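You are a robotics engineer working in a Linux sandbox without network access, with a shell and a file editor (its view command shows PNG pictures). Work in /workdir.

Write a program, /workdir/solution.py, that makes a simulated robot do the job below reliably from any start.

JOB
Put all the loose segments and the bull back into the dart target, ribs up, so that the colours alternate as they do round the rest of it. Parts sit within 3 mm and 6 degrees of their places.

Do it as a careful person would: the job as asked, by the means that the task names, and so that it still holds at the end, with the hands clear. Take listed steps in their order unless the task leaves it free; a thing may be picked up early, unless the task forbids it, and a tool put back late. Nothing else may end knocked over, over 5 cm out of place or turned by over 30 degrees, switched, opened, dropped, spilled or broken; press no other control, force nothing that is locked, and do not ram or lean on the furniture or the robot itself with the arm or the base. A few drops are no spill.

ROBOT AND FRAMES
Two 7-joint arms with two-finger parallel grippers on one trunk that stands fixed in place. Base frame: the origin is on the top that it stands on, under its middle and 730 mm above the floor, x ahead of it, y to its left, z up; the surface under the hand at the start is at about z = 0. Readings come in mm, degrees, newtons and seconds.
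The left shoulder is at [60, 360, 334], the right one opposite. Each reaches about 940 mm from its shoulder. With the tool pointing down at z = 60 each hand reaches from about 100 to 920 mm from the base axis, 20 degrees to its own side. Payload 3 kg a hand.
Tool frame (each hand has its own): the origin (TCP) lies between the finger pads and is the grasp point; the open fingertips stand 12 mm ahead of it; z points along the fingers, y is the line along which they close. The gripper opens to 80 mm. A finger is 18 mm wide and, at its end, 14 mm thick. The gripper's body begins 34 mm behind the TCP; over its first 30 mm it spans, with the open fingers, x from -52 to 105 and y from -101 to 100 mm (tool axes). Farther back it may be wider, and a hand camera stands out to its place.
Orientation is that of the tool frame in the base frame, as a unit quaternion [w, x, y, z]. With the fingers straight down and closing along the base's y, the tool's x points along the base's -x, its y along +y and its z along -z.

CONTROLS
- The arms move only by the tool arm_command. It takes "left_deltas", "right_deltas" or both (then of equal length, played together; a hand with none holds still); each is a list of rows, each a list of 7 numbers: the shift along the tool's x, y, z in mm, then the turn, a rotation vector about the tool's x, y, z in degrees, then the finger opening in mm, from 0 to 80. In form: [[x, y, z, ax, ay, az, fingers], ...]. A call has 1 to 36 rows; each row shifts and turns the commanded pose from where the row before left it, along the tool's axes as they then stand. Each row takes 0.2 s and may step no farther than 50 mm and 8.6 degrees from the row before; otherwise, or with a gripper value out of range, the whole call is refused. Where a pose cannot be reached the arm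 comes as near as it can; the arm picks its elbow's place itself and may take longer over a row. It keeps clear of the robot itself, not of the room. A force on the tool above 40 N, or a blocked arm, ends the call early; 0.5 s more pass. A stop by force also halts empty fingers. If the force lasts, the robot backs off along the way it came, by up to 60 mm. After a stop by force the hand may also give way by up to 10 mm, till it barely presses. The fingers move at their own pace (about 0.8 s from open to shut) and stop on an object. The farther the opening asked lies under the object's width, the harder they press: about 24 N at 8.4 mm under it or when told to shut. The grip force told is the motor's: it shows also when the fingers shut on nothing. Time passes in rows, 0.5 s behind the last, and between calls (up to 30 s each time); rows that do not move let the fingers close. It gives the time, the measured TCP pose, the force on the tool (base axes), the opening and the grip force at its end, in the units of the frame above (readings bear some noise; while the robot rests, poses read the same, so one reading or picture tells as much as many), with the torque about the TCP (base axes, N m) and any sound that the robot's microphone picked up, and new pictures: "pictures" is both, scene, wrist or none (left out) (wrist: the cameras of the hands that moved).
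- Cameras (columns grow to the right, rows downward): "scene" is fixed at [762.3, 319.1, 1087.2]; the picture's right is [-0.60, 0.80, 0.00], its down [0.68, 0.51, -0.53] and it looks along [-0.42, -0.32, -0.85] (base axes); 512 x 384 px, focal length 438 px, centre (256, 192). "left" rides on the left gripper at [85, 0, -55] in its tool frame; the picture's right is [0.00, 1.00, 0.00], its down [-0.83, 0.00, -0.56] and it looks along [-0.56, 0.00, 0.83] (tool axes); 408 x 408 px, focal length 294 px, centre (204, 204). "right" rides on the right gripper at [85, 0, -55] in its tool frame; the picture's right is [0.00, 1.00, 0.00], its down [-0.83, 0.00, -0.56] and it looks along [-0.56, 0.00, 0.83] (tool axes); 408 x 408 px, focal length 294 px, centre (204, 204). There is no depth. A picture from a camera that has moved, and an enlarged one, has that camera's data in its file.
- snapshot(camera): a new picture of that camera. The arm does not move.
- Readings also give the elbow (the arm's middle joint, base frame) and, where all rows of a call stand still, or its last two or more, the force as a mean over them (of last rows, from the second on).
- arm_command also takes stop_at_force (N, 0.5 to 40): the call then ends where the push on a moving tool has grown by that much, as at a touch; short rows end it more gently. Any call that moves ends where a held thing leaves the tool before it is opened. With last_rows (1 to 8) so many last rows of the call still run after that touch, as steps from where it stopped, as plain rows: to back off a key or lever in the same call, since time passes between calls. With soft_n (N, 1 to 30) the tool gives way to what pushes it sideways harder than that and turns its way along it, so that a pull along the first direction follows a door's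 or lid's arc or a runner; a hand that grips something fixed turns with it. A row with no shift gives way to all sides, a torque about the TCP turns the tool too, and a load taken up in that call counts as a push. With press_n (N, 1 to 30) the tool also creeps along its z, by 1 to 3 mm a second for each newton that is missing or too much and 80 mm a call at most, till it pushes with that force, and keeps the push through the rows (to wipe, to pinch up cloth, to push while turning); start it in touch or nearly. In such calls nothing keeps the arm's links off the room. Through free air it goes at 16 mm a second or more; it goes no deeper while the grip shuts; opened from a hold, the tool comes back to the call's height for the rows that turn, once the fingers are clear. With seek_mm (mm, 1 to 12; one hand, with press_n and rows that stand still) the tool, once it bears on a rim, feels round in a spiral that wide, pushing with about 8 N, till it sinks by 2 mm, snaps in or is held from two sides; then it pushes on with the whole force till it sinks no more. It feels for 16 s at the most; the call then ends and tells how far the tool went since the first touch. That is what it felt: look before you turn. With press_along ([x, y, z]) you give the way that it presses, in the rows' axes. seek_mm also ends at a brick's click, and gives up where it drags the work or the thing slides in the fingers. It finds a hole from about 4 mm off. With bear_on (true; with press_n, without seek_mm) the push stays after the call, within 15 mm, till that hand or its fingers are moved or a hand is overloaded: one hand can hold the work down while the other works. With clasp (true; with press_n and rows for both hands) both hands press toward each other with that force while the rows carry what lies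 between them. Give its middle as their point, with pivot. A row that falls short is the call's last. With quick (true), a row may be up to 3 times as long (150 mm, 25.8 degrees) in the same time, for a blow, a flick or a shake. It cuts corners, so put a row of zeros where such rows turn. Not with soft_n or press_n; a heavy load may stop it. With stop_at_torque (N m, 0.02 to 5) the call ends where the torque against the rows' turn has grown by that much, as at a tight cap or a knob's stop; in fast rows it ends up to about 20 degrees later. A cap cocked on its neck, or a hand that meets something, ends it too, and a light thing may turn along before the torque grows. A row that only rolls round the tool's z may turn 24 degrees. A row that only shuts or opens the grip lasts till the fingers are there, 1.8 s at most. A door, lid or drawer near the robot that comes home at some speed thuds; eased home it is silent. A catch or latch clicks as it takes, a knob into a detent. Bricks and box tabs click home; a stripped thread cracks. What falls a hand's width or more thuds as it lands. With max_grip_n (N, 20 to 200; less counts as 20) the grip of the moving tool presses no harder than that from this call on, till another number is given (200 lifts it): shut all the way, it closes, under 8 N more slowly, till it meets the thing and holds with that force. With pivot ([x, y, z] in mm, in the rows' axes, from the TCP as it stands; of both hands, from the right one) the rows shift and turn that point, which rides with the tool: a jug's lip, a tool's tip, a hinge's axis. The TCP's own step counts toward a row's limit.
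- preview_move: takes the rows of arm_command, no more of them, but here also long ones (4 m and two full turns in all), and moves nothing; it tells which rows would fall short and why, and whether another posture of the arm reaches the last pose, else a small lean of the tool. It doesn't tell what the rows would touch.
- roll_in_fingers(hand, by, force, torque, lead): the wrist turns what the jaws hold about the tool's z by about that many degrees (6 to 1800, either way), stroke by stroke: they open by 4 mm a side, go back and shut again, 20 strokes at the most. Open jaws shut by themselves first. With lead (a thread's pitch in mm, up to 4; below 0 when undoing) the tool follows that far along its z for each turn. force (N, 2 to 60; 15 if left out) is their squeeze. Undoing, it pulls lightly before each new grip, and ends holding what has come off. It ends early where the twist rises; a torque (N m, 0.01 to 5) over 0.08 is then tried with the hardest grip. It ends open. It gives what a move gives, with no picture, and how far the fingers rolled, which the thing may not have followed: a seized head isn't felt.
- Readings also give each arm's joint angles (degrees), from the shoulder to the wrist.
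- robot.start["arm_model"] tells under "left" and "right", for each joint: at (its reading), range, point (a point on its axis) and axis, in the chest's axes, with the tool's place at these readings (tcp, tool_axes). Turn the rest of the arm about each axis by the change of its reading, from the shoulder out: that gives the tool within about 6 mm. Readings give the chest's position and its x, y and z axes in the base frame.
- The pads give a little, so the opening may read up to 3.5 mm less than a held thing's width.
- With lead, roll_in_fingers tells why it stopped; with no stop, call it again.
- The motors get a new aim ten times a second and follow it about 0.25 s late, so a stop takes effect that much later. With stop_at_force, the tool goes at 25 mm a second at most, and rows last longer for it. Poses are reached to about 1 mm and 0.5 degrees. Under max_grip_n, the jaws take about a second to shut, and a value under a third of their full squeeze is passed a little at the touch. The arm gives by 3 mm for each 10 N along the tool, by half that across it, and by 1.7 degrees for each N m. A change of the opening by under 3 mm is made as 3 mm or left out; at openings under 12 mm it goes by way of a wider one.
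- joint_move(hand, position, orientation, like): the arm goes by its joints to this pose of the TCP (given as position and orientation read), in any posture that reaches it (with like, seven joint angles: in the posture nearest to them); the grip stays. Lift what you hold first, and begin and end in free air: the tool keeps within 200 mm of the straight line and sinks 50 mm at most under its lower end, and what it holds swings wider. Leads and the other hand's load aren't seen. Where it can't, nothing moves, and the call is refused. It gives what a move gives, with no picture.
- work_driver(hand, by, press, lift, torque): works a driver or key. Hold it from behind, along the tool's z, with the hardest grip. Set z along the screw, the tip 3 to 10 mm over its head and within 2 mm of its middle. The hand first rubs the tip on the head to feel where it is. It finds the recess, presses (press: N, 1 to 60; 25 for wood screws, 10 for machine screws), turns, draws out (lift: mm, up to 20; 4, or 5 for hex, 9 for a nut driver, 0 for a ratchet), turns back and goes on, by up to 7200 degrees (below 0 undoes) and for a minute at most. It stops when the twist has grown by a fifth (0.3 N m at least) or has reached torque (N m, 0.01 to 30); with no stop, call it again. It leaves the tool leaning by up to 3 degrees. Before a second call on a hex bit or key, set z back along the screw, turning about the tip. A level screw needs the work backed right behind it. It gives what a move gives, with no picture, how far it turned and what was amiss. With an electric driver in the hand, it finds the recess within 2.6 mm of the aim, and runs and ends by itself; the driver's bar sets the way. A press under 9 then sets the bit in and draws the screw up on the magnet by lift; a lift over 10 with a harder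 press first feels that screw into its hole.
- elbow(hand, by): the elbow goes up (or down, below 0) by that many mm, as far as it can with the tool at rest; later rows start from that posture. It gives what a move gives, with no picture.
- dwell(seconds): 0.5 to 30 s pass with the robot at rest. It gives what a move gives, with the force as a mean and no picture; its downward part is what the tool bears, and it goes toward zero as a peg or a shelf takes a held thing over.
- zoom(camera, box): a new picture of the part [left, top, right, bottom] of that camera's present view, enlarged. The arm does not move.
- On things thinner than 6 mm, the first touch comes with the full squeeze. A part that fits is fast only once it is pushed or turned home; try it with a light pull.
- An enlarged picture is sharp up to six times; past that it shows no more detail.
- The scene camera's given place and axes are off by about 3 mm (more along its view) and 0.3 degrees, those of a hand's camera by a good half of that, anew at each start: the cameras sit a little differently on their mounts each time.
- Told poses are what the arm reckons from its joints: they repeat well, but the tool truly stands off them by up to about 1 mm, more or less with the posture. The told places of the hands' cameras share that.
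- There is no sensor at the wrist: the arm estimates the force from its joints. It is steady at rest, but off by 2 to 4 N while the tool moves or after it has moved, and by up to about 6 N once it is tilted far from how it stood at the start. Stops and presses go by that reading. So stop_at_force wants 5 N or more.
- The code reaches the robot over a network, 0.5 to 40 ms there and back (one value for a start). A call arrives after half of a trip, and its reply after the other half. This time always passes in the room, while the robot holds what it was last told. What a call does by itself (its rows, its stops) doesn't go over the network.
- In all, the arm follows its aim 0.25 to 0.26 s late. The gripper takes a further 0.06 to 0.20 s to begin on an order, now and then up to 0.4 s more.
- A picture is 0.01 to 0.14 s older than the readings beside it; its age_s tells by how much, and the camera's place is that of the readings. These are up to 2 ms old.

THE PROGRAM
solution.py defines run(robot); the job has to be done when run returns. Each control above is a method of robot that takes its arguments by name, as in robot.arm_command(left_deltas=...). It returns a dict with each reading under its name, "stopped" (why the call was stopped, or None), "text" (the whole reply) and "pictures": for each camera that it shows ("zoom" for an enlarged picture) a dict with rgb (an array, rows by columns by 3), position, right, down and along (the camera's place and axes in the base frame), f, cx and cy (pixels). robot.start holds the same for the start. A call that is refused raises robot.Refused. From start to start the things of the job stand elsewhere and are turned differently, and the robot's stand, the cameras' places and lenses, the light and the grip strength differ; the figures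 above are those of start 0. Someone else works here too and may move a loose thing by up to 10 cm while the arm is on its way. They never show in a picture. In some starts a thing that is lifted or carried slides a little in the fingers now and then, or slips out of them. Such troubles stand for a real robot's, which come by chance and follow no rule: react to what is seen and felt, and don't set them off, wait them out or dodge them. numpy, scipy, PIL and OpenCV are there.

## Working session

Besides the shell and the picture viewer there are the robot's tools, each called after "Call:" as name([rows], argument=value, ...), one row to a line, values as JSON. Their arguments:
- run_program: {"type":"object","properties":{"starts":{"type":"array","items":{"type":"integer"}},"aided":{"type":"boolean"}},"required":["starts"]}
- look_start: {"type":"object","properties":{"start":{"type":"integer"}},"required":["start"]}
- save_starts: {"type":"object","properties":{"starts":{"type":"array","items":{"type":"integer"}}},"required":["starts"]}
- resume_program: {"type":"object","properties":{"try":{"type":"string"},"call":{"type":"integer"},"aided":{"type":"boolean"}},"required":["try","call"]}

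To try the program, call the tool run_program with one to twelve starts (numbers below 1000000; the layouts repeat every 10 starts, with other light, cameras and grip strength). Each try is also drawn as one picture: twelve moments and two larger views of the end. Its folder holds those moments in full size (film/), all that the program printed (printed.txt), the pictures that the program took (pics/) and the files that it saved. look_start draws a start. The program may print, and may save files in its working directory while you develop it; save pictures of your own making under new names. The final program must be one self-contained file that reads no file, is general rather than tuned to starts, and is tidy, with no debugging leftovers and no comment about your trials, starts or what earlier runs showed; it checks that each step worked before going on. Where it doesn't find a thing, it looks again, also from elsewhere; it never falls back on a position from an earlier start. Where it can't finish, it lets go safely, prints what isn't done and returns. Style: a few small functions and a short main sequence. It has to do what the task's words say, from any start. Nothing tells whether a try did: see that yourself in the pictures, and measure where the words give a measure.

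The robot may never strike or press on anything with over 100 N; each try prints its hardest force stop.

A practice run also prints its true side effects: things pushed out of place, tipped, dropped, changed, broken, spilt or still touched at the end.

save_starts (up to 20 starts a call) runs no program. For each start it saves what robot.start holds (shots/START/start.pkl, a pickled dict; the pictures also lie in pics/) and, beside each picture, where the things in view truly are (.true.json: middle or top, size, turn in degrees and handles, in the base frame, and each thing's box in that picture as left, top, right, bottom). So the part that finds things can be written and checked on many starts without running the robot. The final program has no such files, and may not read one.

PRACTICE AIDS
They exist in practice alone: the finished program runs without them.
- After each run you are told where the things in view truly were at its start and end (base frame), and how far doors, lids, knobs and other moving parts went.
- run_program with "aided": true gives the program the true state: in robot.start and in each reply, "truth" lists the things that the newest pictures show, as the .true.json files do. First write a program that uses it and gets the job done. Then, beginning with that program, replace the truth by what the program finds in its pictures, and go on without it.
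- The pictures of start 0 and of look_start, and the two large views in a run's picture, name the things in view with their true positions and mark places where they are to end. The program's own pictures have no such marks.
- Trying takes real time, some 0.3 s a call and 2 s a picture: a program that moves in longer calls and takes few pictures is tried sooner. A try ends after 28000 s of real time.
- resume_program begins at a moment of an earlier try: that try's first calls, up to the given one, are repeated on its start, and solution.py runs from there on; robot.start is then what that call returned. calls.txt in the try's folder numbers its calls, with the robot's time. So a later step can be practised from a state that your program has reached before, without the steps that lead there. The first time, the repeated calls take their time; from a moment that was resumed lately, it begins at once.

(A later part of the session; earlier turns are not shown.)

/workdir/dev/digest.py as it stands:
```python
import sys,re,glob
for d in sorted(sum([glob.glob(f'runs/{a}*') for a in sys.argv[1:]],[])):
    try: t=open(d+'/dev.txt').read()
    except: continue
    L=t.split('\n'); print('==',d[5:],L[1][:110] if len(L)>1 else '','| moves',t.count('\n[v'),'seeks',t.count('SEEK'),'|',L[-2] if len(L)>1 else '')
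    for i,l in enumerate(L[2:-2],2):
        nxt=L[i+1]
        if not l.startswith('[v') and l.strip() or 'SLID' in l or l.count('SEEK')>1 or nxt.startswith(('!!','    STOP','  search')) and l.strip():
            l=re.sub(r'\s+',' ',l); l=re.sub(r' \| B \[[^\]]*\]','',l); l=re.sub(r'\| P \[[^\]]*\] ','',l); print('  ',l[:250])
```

Call:
run_program(starts=[107,100,105,106,108,101,4180,880457,117,110])

```text
start 107: the program ran to its end; ended at 1154 s after 694 calls; force stops 0; side effects: none; picture: runs/038_start107/film.png
truly, at the start (base frame, mm): narrow segment middle [361.0, 248.0, 13.0], turned -95.0 degrees; short ring segment middle [540.0, -551.0, 13.0], turned 30.0 degrees; wide segment middle [61.0, 221.0, 13.0], turned -133.0 degrees; long ring segment middle [253.0, 53.0, 13.0], turned 29.0 degrees; narrow segment middle [327.0, -575.0, 13.0], turned 62.0 degrees; short ring segment middle [128.0, -485.0, 13.0], turned -128.0 degrees; wide segment middle [495.0, -429.0, 13.0], turned -68.0 degrees; long ring segment middle [182.0, -583.0, 13.0], turned -26.0 degrees; narrow segment middle [444.0, 83.0, 13.0], turned -104.0 degrees; short ring segment middle [248.0, 166.0, 13.0], turned -76.0 degrees; wide segment middle [289.0, -668.0, 13.0], turned -42.0 degrees; long ring segment middle [385.0, -461.0, 13.0], turned 21.0 degrees; narrow segment middle [46.0, 116.0, 13.0], turned -84.0 degrees; short ring segment middle [98.0, 43.0, 13.0], turned 63.0 degrees; wide segment middle [179.0, -670.0, 13.0], turned 128.0 degrees; long ring segment middle [473.0, 156.0, 13.0], turned -11.0 degrees
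truly, at the end (base frame, mm): narrow segment middle [292.0, -160.0, 21.0], turned 63.0 degrees; short ring segment middle [248.0, -138.0, 21.0], turned 64.0 degrees; wide segment middle [201.0, -213.0, 21.0], turned 99.0 degrees; long ring segment middle [165.0, -219.0, 21.0], turned 99.0 degrees; narrow segment middle [286.0, -180.0, 21.0], turned 81.0 degrees; short ring segment middle [248.0, -242.0, 21.0], turned 118.0 degrees; wide segment middle [201.0, -166.0, 21.0], turned 81.0 degrees; long ring segment middle [183.0, -275.0, 21.0], turned 117.0 degrees; narrow segment middle [286.0, -201.0, 21.0], turned 99.0 degrees; short ring segment middle [237.0, -208.0, 21.0], turned 98.0 degrees; wide segment middle [216.0, -121.0, 21.0], turned 63.0 degrees; long ring segment middle [184.0, -106.0, 21.0], turned 63.0 degrees; narrow segment middle [293.0, -219.0, 21.0], turned 117.0 degrees; short ring segment middle [237.0, -173.0, 21.0], turned 81.0 degrees; wide segment middle [216.0, -259.0, 21.0], turned 117.0 degrees; long ring segment middle [165.0, -161.0, 21.0], turned 81.0 degrees

start 100: the program ran to its end; ended at 984 s after 621 calls; force stops 0; side effects: none; picture: runs/038_start100/film.png
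truly, at the start (base frame, mm): narrow segment middle [393.0, 292.0, 13.0], turned -33.0 degrees; short ring segment middle [527.0, -621.0, 13.0], turned 63.0 degrees; wide segment middle [138.0, 152.0, 13.0], turned 94.0 degrees; long ring segment middle [309.0, 91.0, 13.0], turned 7.0 degrees; narrow segment middle [373.0, -590.0, 13.0], turned 116.0 degrees; short ring segment middle [145.0, -476.0, 13.0], turned 172.0 degrees; wide segment middle [515.0, -447.0, 13.0], turned -132.0 degrees; long ring segment middle [239.0, -439.0, 13.0], turned -22.0 degrees; narrow segment middle [531.0, 67.0, 13.0], turned 116.0 degrees; short ring segment middle [433.0, 195.0, 13.0], turned -78.0 degrees; wide segment middle [320.0, -684.0, 13.0], turned -115.0 degrees; long ring segment middle [404.0, -503.0, 13.0], turned 34.0 degrees; narrow segment middle [232.0, 299.0, 13.0], turned -44.0 degrees; short ring segment middle [240.0, 117.0, 13.0], turned 70.0 degrees; wide segment middle [190.0, -670.0, 13.0], turned -159.0 degrees; long ring segment middle [516.0, 135.0, 13.0], turned -174.0 degrees
truly, at the end (base frame, mm): narrow segment middle [336.0, -201.0, 21.0], turned 99.0 degrees; short ring segment middle [298.0, -138.0, 21.0], turned 63.0 degrees; wide segment middle [251.0, -214.0, 21.0], turned 99.0 degrees; long ring segment middle [216.0, -220.0, 21.0], turned 99.0 degrees; narrow segment middle [336.0, -180.0, 21.0], turned 81.0 degrees; short ring segment middle [298.0, -242.0, 21.0], turned 117.0 degrees; wide segment middle [251.0, -166.0, 21.0], turned 81.0 degrees; long ring segment middle [233.0, -275.0, 21.0], turned 117.0 degrees; narrow segment middle [342.0, -161.0, 21.0], turned 63.0 degrees; short ring segment middle [287.0, -208.0,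 21.0], turned 99.0 degrees; wide segment middle [265.0, -122.0, 21.0], turned 63.0 degrees; long ring segment middle [234.0, -105.0, 21.0], turned 63.0 degrees; narrow segment middle [342.0, -220.0, 21.0], turned 117.0 degrees; short ring segment middle [287.0, -172.0, 21.0], turned 81.0 degrees; wide segment middle [266.0, -259.0, 21.0], turned 117.0 degrees; long ring segment middle [214.0, -161.0, 21.0], turned 81.0 degrees

start 105: the program ran to its end; ended at 1137 s after 686 calls; force stops 0; side effects: none; picture: runs/038_start105/film.png
truly, at the start (base frame, mm): narrow segment middle [267.0, 609.0, 13.0], turned -85.0 degrees; short ring segment middle [463.0, -186.0, 13.0], turned 22.0 degrees; wide segment middle [161.0, 512.0, 13.0], turned 148.0 degrees; long ring segment middle [185.0, 388.0, 13.0], turned -5.0 degrees; narrow segment middle [340.0, -215.0, 13.0], turned -110.0 degrees; short ring segment middle [120.0, 10.0, 13.0], turned -67.0 degrees; wide segment middle [480.0, -79.0, 13.0], turned -26.0 degrees; long ring segment middle [211.0, -165.0, 13.0], turned 1.0 degrees; narrow segment middle [466.0, 479.0, 13.0], turned 178.0 degrees; short ring segment middle [282.0, 475.0, 13.0], turned -83.0 degrees; wide segment middle [180.0, -297.0, 13.0], turned -83.0 degrees; long ring segment middle [297.0, -92.0, 13.0], turned 18.0 degrees; narrow segment middle [106.0, 627.0, 13.0], turned -55.0 degrees; short ring segment middle [256.0, 404.0, 13.0], turned 105.0 degrees; wide segment middle [-22.0, -215.0, 13.0], turned -58.0 degrees; long ring segment middle [413.0, 541.0, 13.0], turned 98.0 degrees
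truly, at the end (base frame, mm): narrow segment middle [292.0, 190.0, 21.0], turned 63.0 degrees; short ring segment middle [248.0, 213.0, 21.0], turned 63.0 degrees; wide segment middle [201.0, 137.0, 21.0], turned 99.0 degrees; long ring segment middle [183.0, 245.0, 21.0], turned 66.0 degrees; narrow segment middle [292.0, 131.0, 21.0], turned 117.0 degrees; short ring segment middle [248.0, 108.0, 21.0], turned 118.0 degrees; wide segment middle [201.0, 184.0, 21.0], turned 81.0 degrees; long ring segment middle [166.0, 189.0, 21.0], turned 81.0 degrees; narrow segment middle [287.0, 150.0, 21.0], turned 99.0 degrees; short ring segment middle [237.0, 142.0, 21.0], turned 100.0 degrees; wide segment middle [216.0, 229.0, 21.0], turned 63.0 degrees; long ring segment middle [165.0, 131.0, 21.0], turned 100.0 degrees; narrow segment middle [286.0, 171.0, 21.0], turned 81.0 degrees; short ring segment middle [237.0, 177.0, 21.0], turned 81.0 degrees; wide segment middle [215.0, 91.0, 21.0], turned 117.0 degrees; long ring segment middle [184.0, 75.0, 21.0], turned 117.0 degrees

start 106: the program ran to its end; ended at 987 s after 619 calls; force stops 0; side effects: none; picture: runs/038_start106/film.png
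truly, at the start (base frame, mm): narrow segment middle [414.0, 298.0, 13.0], turned -109.0 degrees; short ring segment middle [490.0, -569.0, 13.0], turned -12.0 degrees; wide segment middle [168.0, 164.0, 13.0], turned 23.0 degrees; long ring segment middle [332.0, 94.0, 13.0], turned -8.0 degrees; narrow segment middle [334.0, -545.0, 13.0], turned -45.0 degrees; short ring segment middle [177.0, -340.0, 13.0], turned 75.0 degrees; wide segment middle [485.0, -480.0, 13.0], turned -67.0 degrees; long ring segment middle [230.0, -544.0, 13.0], turned 5.0 degrees; narrow segment middle [510.0, 93.0, 13.0], turned -93.0 degrees; short ring segment middle [260.0, 99.0, 13.0], turned 150.0 degrees; wide segment middle [333.0, -632.0, 13.0], turned -76.0 degrees; long ring segment middle [279.0, -464.0, 13.0], turned 3.0 degrees; narrow segment middle [204.0, 298.0, 13.0], turned -105.0 degrees; short ring segment middle [121.0, 71.0, 13.0], turned 17.0 degrees; wide segment middle [121.0, -524.0, 13.0], turned 52.0 degrees; long ring segment middle [477.0, 198.0, 13.0], turned -36.0 degrees
truly, at the end (base frame, mm): narrow segment middle [343.0, -161.0, 21.0], turned 63.0 degrees; short ring segment middle [298.0, -138.0, 21.0], turned 63.0 degrees; wide segment middle [251.0, -213.0, 21.0], turned 99.0 degrees; long ring segment middle [233.0, -105.0, 21.0], turned 63.0 degrees; narrow segment middle [336.0, -180.0, 21.0], turned 81.0 degrees; short ring segment middle [298.0, -242.0, 21.0], turned 117.0 degrees; wide segment middle [251.0, -167.0, 21.0], turned 81.0 degrees; long ring segment middle [234.0, -275.0, 21.0], turned 117.0 degrees; narrow segment middle [337.0, -200.0, 21.0], turned 99.0 degrees; short ring segment middle [287.0, -208.0, 21.0],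 turned 99.0 degrees; wide segment middle [266.0, -122.0, 21.0], turned 63.0 degrees; long ring segment middle [215.0, -220.0, 21.0], turned 99.0 degrees; narrow segment middle [342.0, -220.0, 21.0], turned 117.0 degrees; short ring segment middle [287.0, -173.0, 21.0], turned 81.0 degrees; wide segment middle [266.0, -259.0, 21.0], turned 117.0 degrees; long ring segment middle [215.0, -161.0, 21.0], turned 81.0 degrees

start 108: the program ran to its end; ended at 1128 s after 697 calls; force stops 1, the hardest at 40 N; side effects: none; picture: runs/038_start108/film.png
truly, at the start (base frame, mm): narrow segment middle [246.0, 267.0, 13.0], turned -92.0 degrees; short ring segment middle [434.0, -577.0, 13.0], turned -100.0 degrees; wide segment middle [98.0, 238.0, 13.0], turned -66.0 degrees; long ring segment middle [287.0, 207.0, 13.0], turned -23.0 degrees; narrow segment middle [308.0, -424.0, 13.0], turned 81.0 degrees; short ring segment middle [178.0, -285.0, 13.0], turned -35.0 degrees; wide segment middle [466.0, -383.0, 13.0], turned 47.0 degrees; long ring segment middle [145.0, -445.0, 13.0], turned -8.0 degrees; narrow segment middle [413.0, 203.0, 13.0], turned -144.0 degrees; short ring segment middle [414.0, 286.0, 13.0], turned -82.0 degrees; wide segment middle [366.0, -545.0, 13.0], turned 9.0 degrees; long ring segment middle [238.0, -353.0, 13.0], turned 40.0 degrees; narrow segment middle [275.0, 405.0, 13.0], turned -105.0 degrees; short ring segment middle [99.0, 56.0, 13.0], turned 79.0 degrees; wide segment middle [185.0, -542.0, 13.0], turned 140.0 degrees; long ring segment middle [499.0, 266.0, 13.0], turned -28.0 degrees
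truly, at the end (base frame, mm): narrow segment middle [336.0, -100.0, 21.0], turned 99.0 degrees; short ring segment middle [298.0, -38.0, 21.0], turned 64.0 degrees; wide segment middle [251.0, -114.0, 21.0], turned 99.0 degrees; long ring segment middle [232.0, -5.0, 21.0], turned 62.0 degrees; narrow segment middle [343.0, -120.0, 21.0], turned 117.0 degrees; short ring segment middle [287.0, -72.0, 21.0], turned 81.0 degrees; wide segment middle [251.0, -66.0, 21.0], turned 81.0 degrees; long ring segment middle [215.0, -60.0, 21.0], turned 81.0 degrees; narrow segment middle [343.0, -61.0, 21.0], turned 63.0 degrees; short ring segment middle [287.0, -108.0, 21.0], turned 99.0 degrees; wide segment middle [266.0, -21.0, 21.0], turned 63.0 degrees; long ring segment middle [215.0, -119.0, 21.0], turned 98.0 degrees; narrow segment middle [336.0, -80.0, 21.0], turned 81.0 degrees; short ring segment middle [298.0, -142.0, 21.0], turned 118.0 degrees; wide segment middle [266.0, -159.0, 21.0], turned 117.0 degrees; long ring segment middle [233.0, -176.0, 21.0], turned 117.0 degrees
red short ring segment at 539, 177: the part slipped out

start 101: the program ran to its end; ended at 1122 s after 687 calls; force stops 0; side effects: none; picture: runs/038_start101/film.png
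truly, at the start (base frame, mm): narrow segment middle [339.0, 291.0, 13.0], turned -95.0 degrees; short ring segment middle [496.0, -574.0, 13.0], turned -92.0 degrees; wide segment middle [22.0, 111.0, 13.0], turned -169.0 degrees; long ring segment middle [288.0, 127.0, 13.0], turned -20.0 degrees; narrow segment middle [278.0, -505.0, 13.0], turned 83.0 degrees; short ring segment middle [257.0, -449.0, 13.0], turned 178.0 degrees; wide segment middle [433.0, -430.0, 13.0], turned -103.0 degrees; long ring segment middle [94.0, -483.0, 13.0], turned -32.0 degrees; narrow segment middle [375.0, 144.0, 13.0], turned -85.0 degrees; short ring segment middle [202.0, 250.0, 13.0], turned -101.0 degrees; wide segment middle [318.0, -578.0, 13.0], turned -70.0 degrees; long ring segment middle [329.0, -434.0, 13.0], turned -54.0 degrees; narrow segment middle [57.0, 197.0, 13.0], turned -69.0 degrees; short ring segment middle [172.0, 184.0, 13.0], turned 46.0 degrees; wide segment middle [113.0, -563.0, 13.0], turned 76.0 degrees; long ring segment middle [465.0, 200.0, 13.0], turned -38.0 degrees
truly, at the end (base frame, mm): narrow segment middle [293.0, -110.0, 21.0], turned 63.0 degrees; short ring segment middle [248.0, -89.0, 21.0], turned 63.0 degrees; wide segment middle [201.0, -164.0, 21.0], turned 99.0 degrees; long ring segment middle [183.0, -55.0, 21.0], turned 63.0 degrees; narrow segment middle [293.0, -170.0, 21.0], turned 117.0 degrees; short ring segment middle [248.0, -192.0, 21.0], turned 117.0 degrees; wide segment middle [201.0, -116.0, 21.0], turned 81.0 degrees; long ring segment middle [184.0, -225.0, 21.0], turned 117.0 degrees; narrow segment middle [286.0, -150.0, 21.0], turned 99.0 degrees; short ring segment middle [237.0, -158.0,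 21.0], turned 99.0 degrees; wide segment middle [216.0, -71.0, 21.0], turned 63.0 degrees; long ring segment middle [166.0, -170.0, 21.0], turned 99.0 degrees; narrow segment middle [286.0, -130.0, 21.0], turned 81.0 degrees; short ring segment middle [237.0, -123.0, 21.0], turned 82.0 degrees; wide segment middle [216.0, -209.0, 21.0], turned 117.0 degrees; long ring segment middle [166.0, -111.0, 21.0], turned 81.0 degrees
red short ring segment at 172, 185: the fingers don't hold the part

start 4180: the program ran to its end; ended at 957 s after 605 calls; force stops 0; side effects: none; picture: runs/038_start4180/film.png
truly, at the start (base frame, mm): narrow segment middle [393.0, 293.0, 13.0], turned -33.0 degrees; short ring segment middle [527.0, -621.0, 13.0], turned 63.0 degrees; wide segment middle [138.0, 152.0, 13.0], turned 94.0 degrees; long ring segment middle [309.0, 91.0, 13.0], turned 7.0 degrees; narrow segment middle [373.0, -590.0, 13.0], turned 116.0 degrees; short ring segment middle [146.0, -476.0, 13.0], turned 172.0 degrees; wide segment middle [515.0, -446.0, 13.0], turned -132.0 degrees; long ring segment middle [239.0, -439.0, 13.0], turned -22.0 degrees; narrow segment middle [531.0, 67.0, 13.0], turned 116.0 degrees; short ring segment middle [433.0, 195.0, 13.0], turned -78.0 degrees; wide segment middle [320.0, -684.0, 13.0], turned -115.0 degrees; long ring segment middle [405.0, -503.0, 13.0], turned 34.0 degrees; narrow segment middle [232.0, 299.0, 13.0], turned -44.0 degrees; short ring segment middle [240.0, 117.0, 13.0], turned 70.0 degrees; wide segment middle [191.0, -670.0, 13.0], turned -159.0 degrees; long ring segment middle [516.0, 135.0, 13.0], turned -174.0 degrees
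truly, at the end (base frame, mm): narrow segment middle [336.0, -201.0, 21.0], turned 99.0 degrees; short ring segment middle [298.0, -138.0, 21.0], turned 63.0 degrees; wide segment middle [251.0, -213.0, 21.0], turned 99.0 degrees; long ring segment middle [214.0, -219.0, 21.0], turned 99.0 degrees; narrow segment middle [336.0, -180.0, 21.0], turned 81.0 degrees; short ring segment middle [298.0, -242.0, 21.0], turned 117.0 degrees; wide segment middle [251.0, -166.0, 21.0], turned 81.0 degrees; long ring segment middle [232.0, -275.0, 21.0], turned 117.0 degrees; narrow segment middle [342.0, -161.0, 21.0], turned 63.0 degrees; short ring segment middle [287.0, -208.0, 21.0], turned 99.0 degrees; wide segment middle [266.0, -122.0, 21.0], turned 63.0 degrees; long ring segment middle [233.0, -105.0, 21.0], turned 63.0 degrees; narrow segment middle [342.0, -220.0, 21.0], turned 117.0 degrees; short ring segment middle [287.0, -172.0, 21.0], turned 81.0 degrees; wide segment middle [265.0, -258.0, 21.0], turned 117.0 degrees; long ring segment middle [215.0, -161.0, 21.0], turned 81.0 degrees
black wide segment at 191, -671: the part slipped out

start 880457: the program ran to its end; ended at 1130 s after 687 calls; force stops 0; side effects: none; picture: runs/038_start880457/film.png
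truly, at the start (base frame, mm): narrow segment middle [361.0, 248.0, 13.0], turned -95.0 degrees; short ring segment middle [540.0, -551.0, 13.0], turned 30.0 degrees; wide segment middle [61.0, 221.0, 13.0], turned -133.0 degrees; long ring segment middle [253.0, 53.0, 13.0], turned 29.0 degrees; narrow segment middle [327.0, -575.0, 13.0], turned 62.0 degrees; short ring segment middle [128.0, -485.0, 13.0], turned -128.0 degrees; wide segment middle [495.0, -429.0, 13.0], turned -68.0 degrees; long ring segment middle [182.0, -583.0, 13.0], turned -26.0 degrees; narrow segment middle [444.0, 83.0, 13.0], turned -104.0 degrees; short ring segment middle [248.0, 166.0, 13.0], turned -76.0 degrees; wide segment middle [289.0, -668.0, 13.0], turned -42.0 degrees; long ring segment middle [385.0, -461.0, 13.0], turned 21.0 degrees; narrow segment middle [46.0, 116.0, 13.0], turned -84.0 degrees; short ring segment middle [98.0, 43.0, 13.0], turned 63.0 degrees; wide segment middle [179.0, -670.0, 13.0], turned 128.0 degrees; long ring segment middle [473.0, 156.0, 13.0], turned -11.0 degrees
truly, at the end (base frame, mm): narrow segment middle [293.0, -161.0, 21.0], turned 63.0 degrees; short ring segment middle [248.0, -138.0, 21.0], turned 63.0 degrees; wide segment middle [202.0, -214.0, 21.0], turned 99.0 degrees; long ring segment middle [164.0, -220.0, 21.0], turned 98.0 degrees; narrow segment middle [286.0, -180.0, 21.0], turned 81.0 degrees; short ring segment middle [248.0, -242.0, 21.0], turned 118.0 degrees; wide segment middle [201.0, -166.0, 21.0], turned 81.0 degrees; long ring segment middle [183.0, -275.0, 21.0], turned 117.0 degrees; narrow segment middle [286.0, -201.0, 21.0], turned 99.0 degrees; short ring segment middle [237.0, -208.0, 21.0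], turned 99.0 degrees; wide segment middle [216.0, -121.0, 21.0], turned 63.0 degrees; long ring segment middle [183.0, -105.0, 21.0], turned 63.0 degrees; narrow segment middle [292.0, -219.0, 21.0], turned 117.0 degrees; short ring segment middle [237.0, -172.0, 21.0], turned 80.0 degrees; wide segment middle [215.0, -258.0, 21.0], turned 117.0 degrees; long ring segment middle [164.0, -161.0, 21.0], turned 80.0 degrees

start 117: the program ran to its end; ended at 1134 s after 689 calls; force stops 0; side effects: none; picture: runs/038_start117/film.png
truly, at the start (base frame, mm): narrow segment middle [361.0, 248.0, 13.0], turned -95.0 degrees; short ring segment middle [540.0, -551.0, 13.0], turned 30.0 degrees; wide segment middle [61.0, 221.0, 13.0], turned -133.0 degrees; long ring segment middle [253.0, 53.0, 13.0], turned 29.0 degrees; narrow segment middle [327.0, -575.0, 13.0], turned 62.0 degrees; short ring segment middle [128.0, -485.0, 13.0], turned -128.0 degrees; wide segment middle [495.0, -429.0, 13.0], turned -68.0 degrees; long ring segment middle [182.0, -583.0, 13.0], turned -26.0 degrees; narrow segment middle [444.0, 83.0, 13.0], turned -104.0 degrees; short ring segment middle [248.0, 166.0, 13.0], turned -76.0 degrees; wide segment middle [289.0, -668.0, 13.0], turned -42.0 degrees; long ring segment middle [385.0, -461.0, 13.0], turned 21.0 degrees; narrow segment middle [46.0, 116.0, 13.0], turned -84.0 degrees; short ring segment middle [98.0, 43.0, 13.0], turned 63.0 degrees; wide segment middle [179.0, -670.0, 13.0], turned 128.0 degrees; long ring segment middle [473.0, 156.0, 13.0], turned -11.0 degrees
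truly, at the end (base frame, mm): narrow segment middle [292.0, -161.0, 21.0], turned 63.0 degrees; short ring segment middle [248.0, -139.0, 21.0], turned 63.0 degrees; wide segment middle [201.0, -214.0, 21.0], turned 99.0 degrees; long ring segment middle [165.0, -219.0, 21.0], turned 99.0 degrees; narrow segment middle [286.0, -180.0, 21.0], turned 80.0 degrees; short ring segment middle [248.0, -242.0, 21.0], turned 116.0 degrees; wide segment middle [201.0, -167.0, 21.0], turned 81.0 degrees; long ring segment middle [183.0, -275.0, 21.0], turned 117.0 degrees; narrow segment middle [286.0, -200.0, 21.0], turned 99.0 degrees; short ring segment middle [237.0, -208.0, 21.0], turned 99.0 degrees; wide segment middle [215.0, -121.0, 21.0], turned 63.0 degrees; long ring segment middle [184.0, -106.0, 21.0], turned 63.0 degrees; narrow segment middle [292.0, -220.0, 21.0], turned 117.0 degrees; short ring segment middle [237.0, -172.0, 21.0], turned 80.0 degrees; wide segment middle [215.0, -259.0, 21.0], turned 117.0 degrees; long ring segment middle [165.0, -161.0, 21.0], turned 81.0 degrees

start 110: the program ran to its end; ended at 988 s after 615 calls; force stops 0; side effects: none; picture: runs/038_start110/film.png
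truly, at the start (base frame, mm): narrow segment middle [393.0, 293.0, 13.0], turned -33.0 degrees; short ring segment middle [527.0, -621.0, 13.0], turned 63.0 degrees; wide segment middle [138.0, 152.0, 13.0], turned 94.0 degrees; long ring segment middle [309.0, 91.0, 13.0], turned 7.0 degrees; narrow segment middle [373.0, -590.0, 13.0], turned 116.0 degrees; short ring segment middle [146.0, -476.0, 13.0], turned 172.0 degrees; wide segment middle [515.0, -446.0, 13.0], turned -132.0 degrees; long ring segment middle [239.0, -439.0, 13.0], turned -22.0 degrees; narrow segment middle [531.0, 67.0, 13.0], turned 116.0 degrees; short ring segment middle [433.0, 195.0, 13.0], turned -78.0 degrees; wide segment middle [320.0, -684.0, 13.0], turned -115.0 degrees; long ring segment middle [405.0, -503.0, 13.0], turned 34.0 degrees; narrow segment middle [232.0, 299.0, 13.0], turned -44.0 degrees; short ring segment middle [240.0, 117.0, 13.0], turned 70.0 degrees; wide segment middle [191.0, -670.0, 13.0], turned -159.0 degrees; long ring segment middle [516.0, 135.0, 13.0], turned -174.0 degrees
truly, at the end (base frame, mm): narrow segment middle [336.0, -200.0, 21.0], turned 99.0 degrees; short ring segment middle [298.0, -138.0, 21.0], turned 63.0 degrees; wide segment middle [251.0, -214.0, 21.0], turned 99.0 degrees; long ring segment middle [216.0, -219.0, 21.0], turned 99.0 degrees; narrow segment middle [336.0, -180.0, 21.0], turned 81.0 degrees; short ring segment middle [298.0, -242.0, 21.0], turned 118.0 degrees; wide segment middle [251.0, -167.0, 21.0], turned 81.0 degrees; long ring segment middle [232.0, -276.0, 21.0], turned 117.0 degrees; narrow segment middle [342.0, -161.0, 21.0], turned 63.0 degrees; short ring segment middle [287.0, -208.0,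 21.0], turned 99.0 degrees; wide segment middle [266.0, -122.0, 21.0], turned 63.0 degrees; long ring segment middle [234.0, -106.0, 21.0], turned 63.0 degrees; narrow segment middle [342.0, -220.0, 21.0], turned 117.0 degrees; short ring segment middle [287.0, -172.0, 21.0], turned 81.0 degrees; wide segment middle [266.0, -259.0, 21.0], turned 117.0 degrees; long ring segment middle [216.0, -161.0, 21.0], turned 81.0 degrees
yellow wide segment at 320, -685: the fingers don't hold the part
```

```bash
cd /workdir && cat dev/lasts.py; python dev/lasts.py 038; grep -n -B3 -A14 "STOP" runs/038_start108/dev.txt | cut -c1-330 | head -70; python dev/digest.py 038 | cut -c1-250 | head -60
```

```text
import sys,glob,cv2,numpy as np
ims=[]
for d in sorted(glob.glob(f'runs/{sys.argv[1]}_*')):
    f=max(glob.glob(d+'/pics/*.png'),key=lambda f:int(f.split('/')[-1].split('_')[0]))
    im=cv2.resize(cv2.imread(f),(380,380),interpolation=cv2.INTER_AREA).astype(float)
    im=np.clip(im*190/np.percentile(im,85),0,255).astype(np.uint8)
    cv2.putText(im,d.split('_')[-1],(2,14),0,.5,(255,0,255),2); ims.append(im)
while len(ims)%4: ims.append(ims[0]*0)
cv2.imwrite('pics/a.png',np.vstack([np.hstack(ims[i:i+4]) for i in range(0,len(ims),4)]))
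19-[v53 t657 c419] red short ring segment at 412, 201 l y270 l0>0 w8/20 c0.6 -> [ 296.7 -142.4]  refit [ 0.6  0.3 -0.5] .74 .29 .56 .37 T0.0 w7.0 | P [-0.1  0.2  0.3 -0.4  0.3  0.1] | P [ 0.1 -0.8  0.7  0.1 -0.2  0. ] | B [0.3 1.  1. ] 0.67 T0.1 T6.0
20-[v56 t703 c448] red bull plug at 540, 177 l y180 l0>0 w16/28 c0.0 -> [399.1 -90. ]  refit [ 0.1 -0.2 -0. ] .88 T0.1 w14.6 | P [ 1.1  0.1 -0.2  0.2 -3.  -0. ] | P [-0.8 -0.   0.9 -0.  -0.1 -0. ] | B [0.2 0.6 0.3] 0.65 T0.9 T6.1
21-[v59 t736 c470] yellow wide segment at 98, 239 r y270 l-35>-34 w53/65 c10.3 -> [499.2 266.2] RELAY refit [-0.3 -0.1  0.2] .88 .37 .52 .44 T-0.4 w51.8 T2.7
22:    STOP 773 call 490 stopped in row 1 (right hand): the force on the tool passed its limit at 40 N (the readings are from after the stop); the commanded pose is now the measured one [494.7 259.5  15.3] 64.7
23- refit [ 0.1 -1.1  0.8] .89 .36 .49 .41
24-[v61 t775 c493] yellow wide segment at 499, 265 l y270 l0>0 w24/36 c0.0 -> [ 249.5 -114. ]  refit [-0.5 -0.9 -0.6] .90 .41 .38 .40 T0.5 w23.0 | P [ 0.1  0.1  0.1 -0.2 -0.   0.2] | P [-0.  -1.3  1.1  0.   0.   0. ] | B [0.9 1.1 0.8] 0.68 T14.5 SEEK [-0.6  0.4  0.8] T6.1
25-[v64 t824 c523] red long ring segment at 146, -443 r y90 l50>50 w17/29 c15.1 -> [ 465.8 -383.3] RELAY refit [-1.7  0.9 -0.4] .89 .11 .41 .15 T-0.3 w14.6 T2.8 refit [-1.7 -0.4  5.1] .93 .08 .37 .09
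26-[v66 t863 c545] red long ring segment at 466, -385 r y90 l13>13 w8/20 c1.9 -> [213.4 -61. ]  refit [ 0.3 -0.8  0.3] .83 .07 .50 .08 T0.2 w7.0 | P [-0.3  0.9 -0.6 -0.5  0.3  0.4] | P [ 0.1  1.2  1.8  0.3  0.1 -0.2] | B [ 0.8 -0.9  0.5] 0.76 T1.3 T6.5
27-[v69 t894 c567] red short ring segment at 177, -286 l y0 l-22>-22 w20/37 c12.0 -> [540.3 176.8] RELAY refit [ 1.7  0.7 -0.1] .88 .34 .51 .34 T0.3 w19.0 T5.2 refit [-0.4 -0.3  0.2] .85 .31 .46 .31
28-[v71 t936 c588] red short ring segment at 540, 177 l y270 l0>0 w8/20 c0.0 -> [285.5 -72.2]  refit [-0.7 -0.1  0.4] .82 .18 .54 .18 T0.1 w7.0 | P [-0.3 -0.1  0.  -0.   0.3  1.4]
29:    STOP 957 call 600 stopped (left hand): the held thing left the tool; the commanded pose is now the measured one [398.1  -4.7  82.4] 0.0
30-
31-!! red short ring segment at 539, 177: the part slipped out
32-
33-  search red short ring segment at 398, -5 c 603 v 73
34-   locate 5 views 0.66
35-   inspect [423.6   9.4  22. ] True v 79 [423.9   9.1  36.1] x,z [ -0.9 -10.    0.1] [ 0.1  0.1 10. ]
36-[v79 t1004 c628] red short ring segment at 424, 8 r y270 l2>2 w8/20 c3.1 -> [538.7 177.3] RELAY T0.4 T0.3 w7.0 T2.5
37-  search red short ring segment at 539, 177 c 647 v 79
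38-   locate 5 views 0.93
39-   inspect [539.  178.1  22. ] True v 85 [538.8 178.5  13. ] x,z [ 4.9 -8.7  0. ] [ 0.  0. 10.]
40-[v85 t1079 c666] red short ring segment at 539, 178 l y270 l0>0 w8/20 c0.0 -> [285.5 -72.2]  refit [ 0.1 -0.5  1. ] .84 .27 .55 .22 T0.4 w7.0 | P [-0.4 -0.  -0.2  0.1  0.3  1.6] | P [-0.3 -1.   0.6 -0.4  0.2  0.7] | B [1.2 1.  0.5] 0.66 T1.2 T6.1
41-wall 548 cpu 88 robot 1128
== 038_start100 survey 10 views 18 parts 4 blocks [] | moves 22 seeks 1 | wall 439 cpu 49 robot 984
   [v10 t52 c38] black wide segment at 515, -446 r y90 l26>26 w24/36 c4.2 -> [ 249.1 -166.4] refit [ 0. -0. 0.] .06 .03 .03 .06
    search black wide segment at 515, -446 c 43 v 11
    locate 5 views -0.65
    inspect [ 551.4 -370.1 22. ] False v 17 x,z [ 7.4 -6.7 0. ] [ 0. 0. 10.]
    locate 5 views 0.98
    inspect [ 514.9 -445.6 22. ] True v 22 [ 458.3 -526.7 13. ] x,z [-1.7 -9.9 0. ] [ 0. 0. 10.]
   [v40 t354 c228] black narrow segment at 239, 307 r y90 l26>26 w24/36 c5.3 -> [ 330.8 -224.5] refit [ 1.5 -0.2 -0.2] .85 .11 .33 .11 T0.8 w23.1 | P SLID [ 0.3 0.4 -4. -0.1 0.2 -0.4] 0.81 T0.1 T6.1
   [v43 t401 c257] red long ring segment at 515, 133 l y180 l0>0 w20/32 c0.0 -> [ 213. -160.8] refit [-1.6 1.1 0.1] .70 .16 .36 .12 T0.4 w19.1 | P SLID [-0.5 0. -3. -0. 0.3 -0.1] 0.87 T0.9 T6.1
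== 038_start101 survey 10 views 18 parts 4 blocks [] | moves 24 seeks 5 | wall 518 cpu 63 robot 1122
   [v53 t708 c434] red short ring segment at 169, 184 r y90 l-21>-21 w8/20 c9.3 -> [ 236.3 -122.1] refit [-1.5 -2. -1.9] .80 .18 .46 .13 T1.0
   !! red short ring segment at 172, 185: the fingers don't hold the part
    search red short ring segment at 172, 185 c 443 v 54
    locate 5 views 0.93
    inspect [242. 202.9 22. ] True v 60 [245.3 203.6 13. ] x,z [-7.3 6.8 0. ] [ 0. 0. 10.]
   [v73 t961 c590] yellow wide segment at 375, 143 l y270 l0>0 w24/36 c0.7 -> [ 200.2 -163.8] refit [-0.1 0.4 0.1] .89 .39 .37 .44 T0.7 w23.2 0.62 T14.3 SEEK [-0.7 2.7 10.9] | P SLID [-0. 2.5 0.4 7.1 -0.2 -0. ] 0.59 T1.0 T6.3
== 038_start105 survey 10 views 18 parts 5 blocks [] | moves 26 seeks 8 | wall 581 cpu 108 robot 1137
   [v36 t435 c272] green bull ring at 254, -254 l y90 l-13>-13 w42/54 c1.3 -> [350.1 159.5] refit [1. 0.3 1.8] .72 T1.1 w40.2 | P SLID [-0.1 1.4 -5.9 -0.7 0.3 0.1] 0.72 T13.9 SEEK [ 1.1 0.1 -0.2] T6.3
   [v67 t952 c575] green long ring segment at 462, -186 r y180 l-13>-13 w20/32 c2.0 -> [182.5 244.8] refit [-0.1 1. -0.4] .68 .15 .40 .11 T0.4 w19.2 | P SLID [ 0.2 0.2 -3.2 0.6 0.2 -2. ] 0.82 T1.7 T5.2
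== 038_start106 survey 10 views 18 parts 4 blocks [] | moves 23 seeks 4 | wall 465 cpu 66 robot 987
== 038_start107 survey 10 views 18 parts 4 blocks [] | moves 25 seeks 5 | wall 536 cpu 76 robot 1154
== 038_start108 survey 10 views 18 parts 4 blocks [] | moves 25 seeks 2 | wall 548 cpu 88 robot 1128
   [v59 t736 c470] yellow wide segment at 98, 239 r y270 l-35>-34 w53/65 c10.3 -> [499.2 266.2] RELAY refit [-0.3 -0.1 0.2] .88 .37 .52 .44 T-0.4 w51.8 T2.7
    STOP 773 call 490 stopped in row 1 (right hand): the force on the tool passed its limit at 40 N (the readings are from after the stop); the commanded pose is now the measured one [494.7 259.5 15.3] 64.7
    refit [ 0.1 -1.1 0.8] .89 .36 .49 .41
   [v71 t936 c588] red short ring segment at 540, 177 l y270 l0>0 w8/20 c0.0 -> [285.5 -72.2] refit [-0.7 -0.1 0.4] .82 .18 .54 .18 T0.1 w7.0 | P [-0.3 -0.1 0. -0. 0.3 1.4]
    STOP 957 call 600 stopped (left hand): the held thing left the tool; the commanded pose is now the measured one [398.1 -4.7 82.4] 0.0
   !! red short ring segment at 539, 177: the part slipped out
    search red short ring segment at 398, -5 c 603 v 73
    locate 5 views 0.66
    inspect [423.6 9.4 22. ] True v 79 [423.9 9.1 36.1] x,z [ -0.9 -10. 0.1] [ 0.1 0.1 10. ]
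   [v79 t1004 c628] red short ring segment at 424, 8 r y270 l2>2 w8/20 c3.1 -> [538.7 177.3] RELAY T0.4 T0.3 w7.0 T2.5
    search red short ring segment at 539, 177 c 647 v 79
    locate 5 views 0.93
    inspect [539. 178.1 22. ] True v 85 [538.8 178.5 13. ] x,z [ 4.9 -8.7 0. ] [ 0. 0. 10.]
== 038_start110 survey 10 views 18 parts 4 blocks [] | moves 22 seeks 1 | wall 429 cpu 51 robot 988
   [v13 t91 c66] yellow wide segment at 321, -686 r y90 l13>13 w24/36 c2.4 -> [ 265.8 -121.5] refit [-0.7 0.7 0.1] .89 .45 .40 .42 T-0.6
   !! yellow wide segment at 320, -685: the fingers don't hold the part
    search yellow wide segment at 320, -685 c 77 v 14
    locate 5 views 0.98
    inspect [ 248. -727.3 22. ] True v 20 [ 245.2 -728.1 13. ] x,z [ 8.6 -5. 0. ] [ 0. 0. 10.]
   [v20 t123 c92] yellow wide segment at 246, -728 r y180 l-13>-13 w8/20 c5.1 -> [ 265.8 -121.5] refit [-0.5 -0.1 0.1] .88 .46 .34 .39 T-0.2 w7.3 | P SLID [-0.6 -0. -3.6 0.2 0.3 0.1] 0.84 T1.7 T6.1
   [v44 t459 c303] green long ring segment at 308, 91 l y0 l13>13 w20/32 c1.3 -> [ 215. -219.6] refit [ 0.9 -0.8 -1.5] .85 .09 .37 .10 T0.4 w19.1 | P SLID [ 0.3 -0.1 -3. 0.1 0. 0. ] 0.81 T1.7 T5.5
== 038_start117 survey 10 views 18 parts 4 blocks [] | moves 25 seeks 2 | wall 529 cpu 74 robot 1134
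== 038_start4180 survey 10 views 18 parts 4 blocks [] | moves 21 seeks 3 | wall 427 cpu 43 robot 956
   [v16 t135 c94] black wide segment at 191, -670 r y0 l-2>-2 w47/59 c10.0 -> [ 320.6 -684. ] RELAY refit [ 1.2 -0.9 -0. ] .95 .36 .26 .32 T0.0 w46.8
   !! black wide segment at 191, -671: the part slipped out
    search black wide segment at 320, -684 c 110 v 17
    locate 5 views 0.90
    inspect [ 268. -655.2 22. ] True v 23 [ 269.5 -653.2 13. ] x,z [-8.6 5.2 0. ] [ 0. 0. 10.]
== 038_start880457 survey 10 views 18 parts 4 blocks [] | moves 26 seeks 6 | wall 540 cpu 77 robot 1130
```

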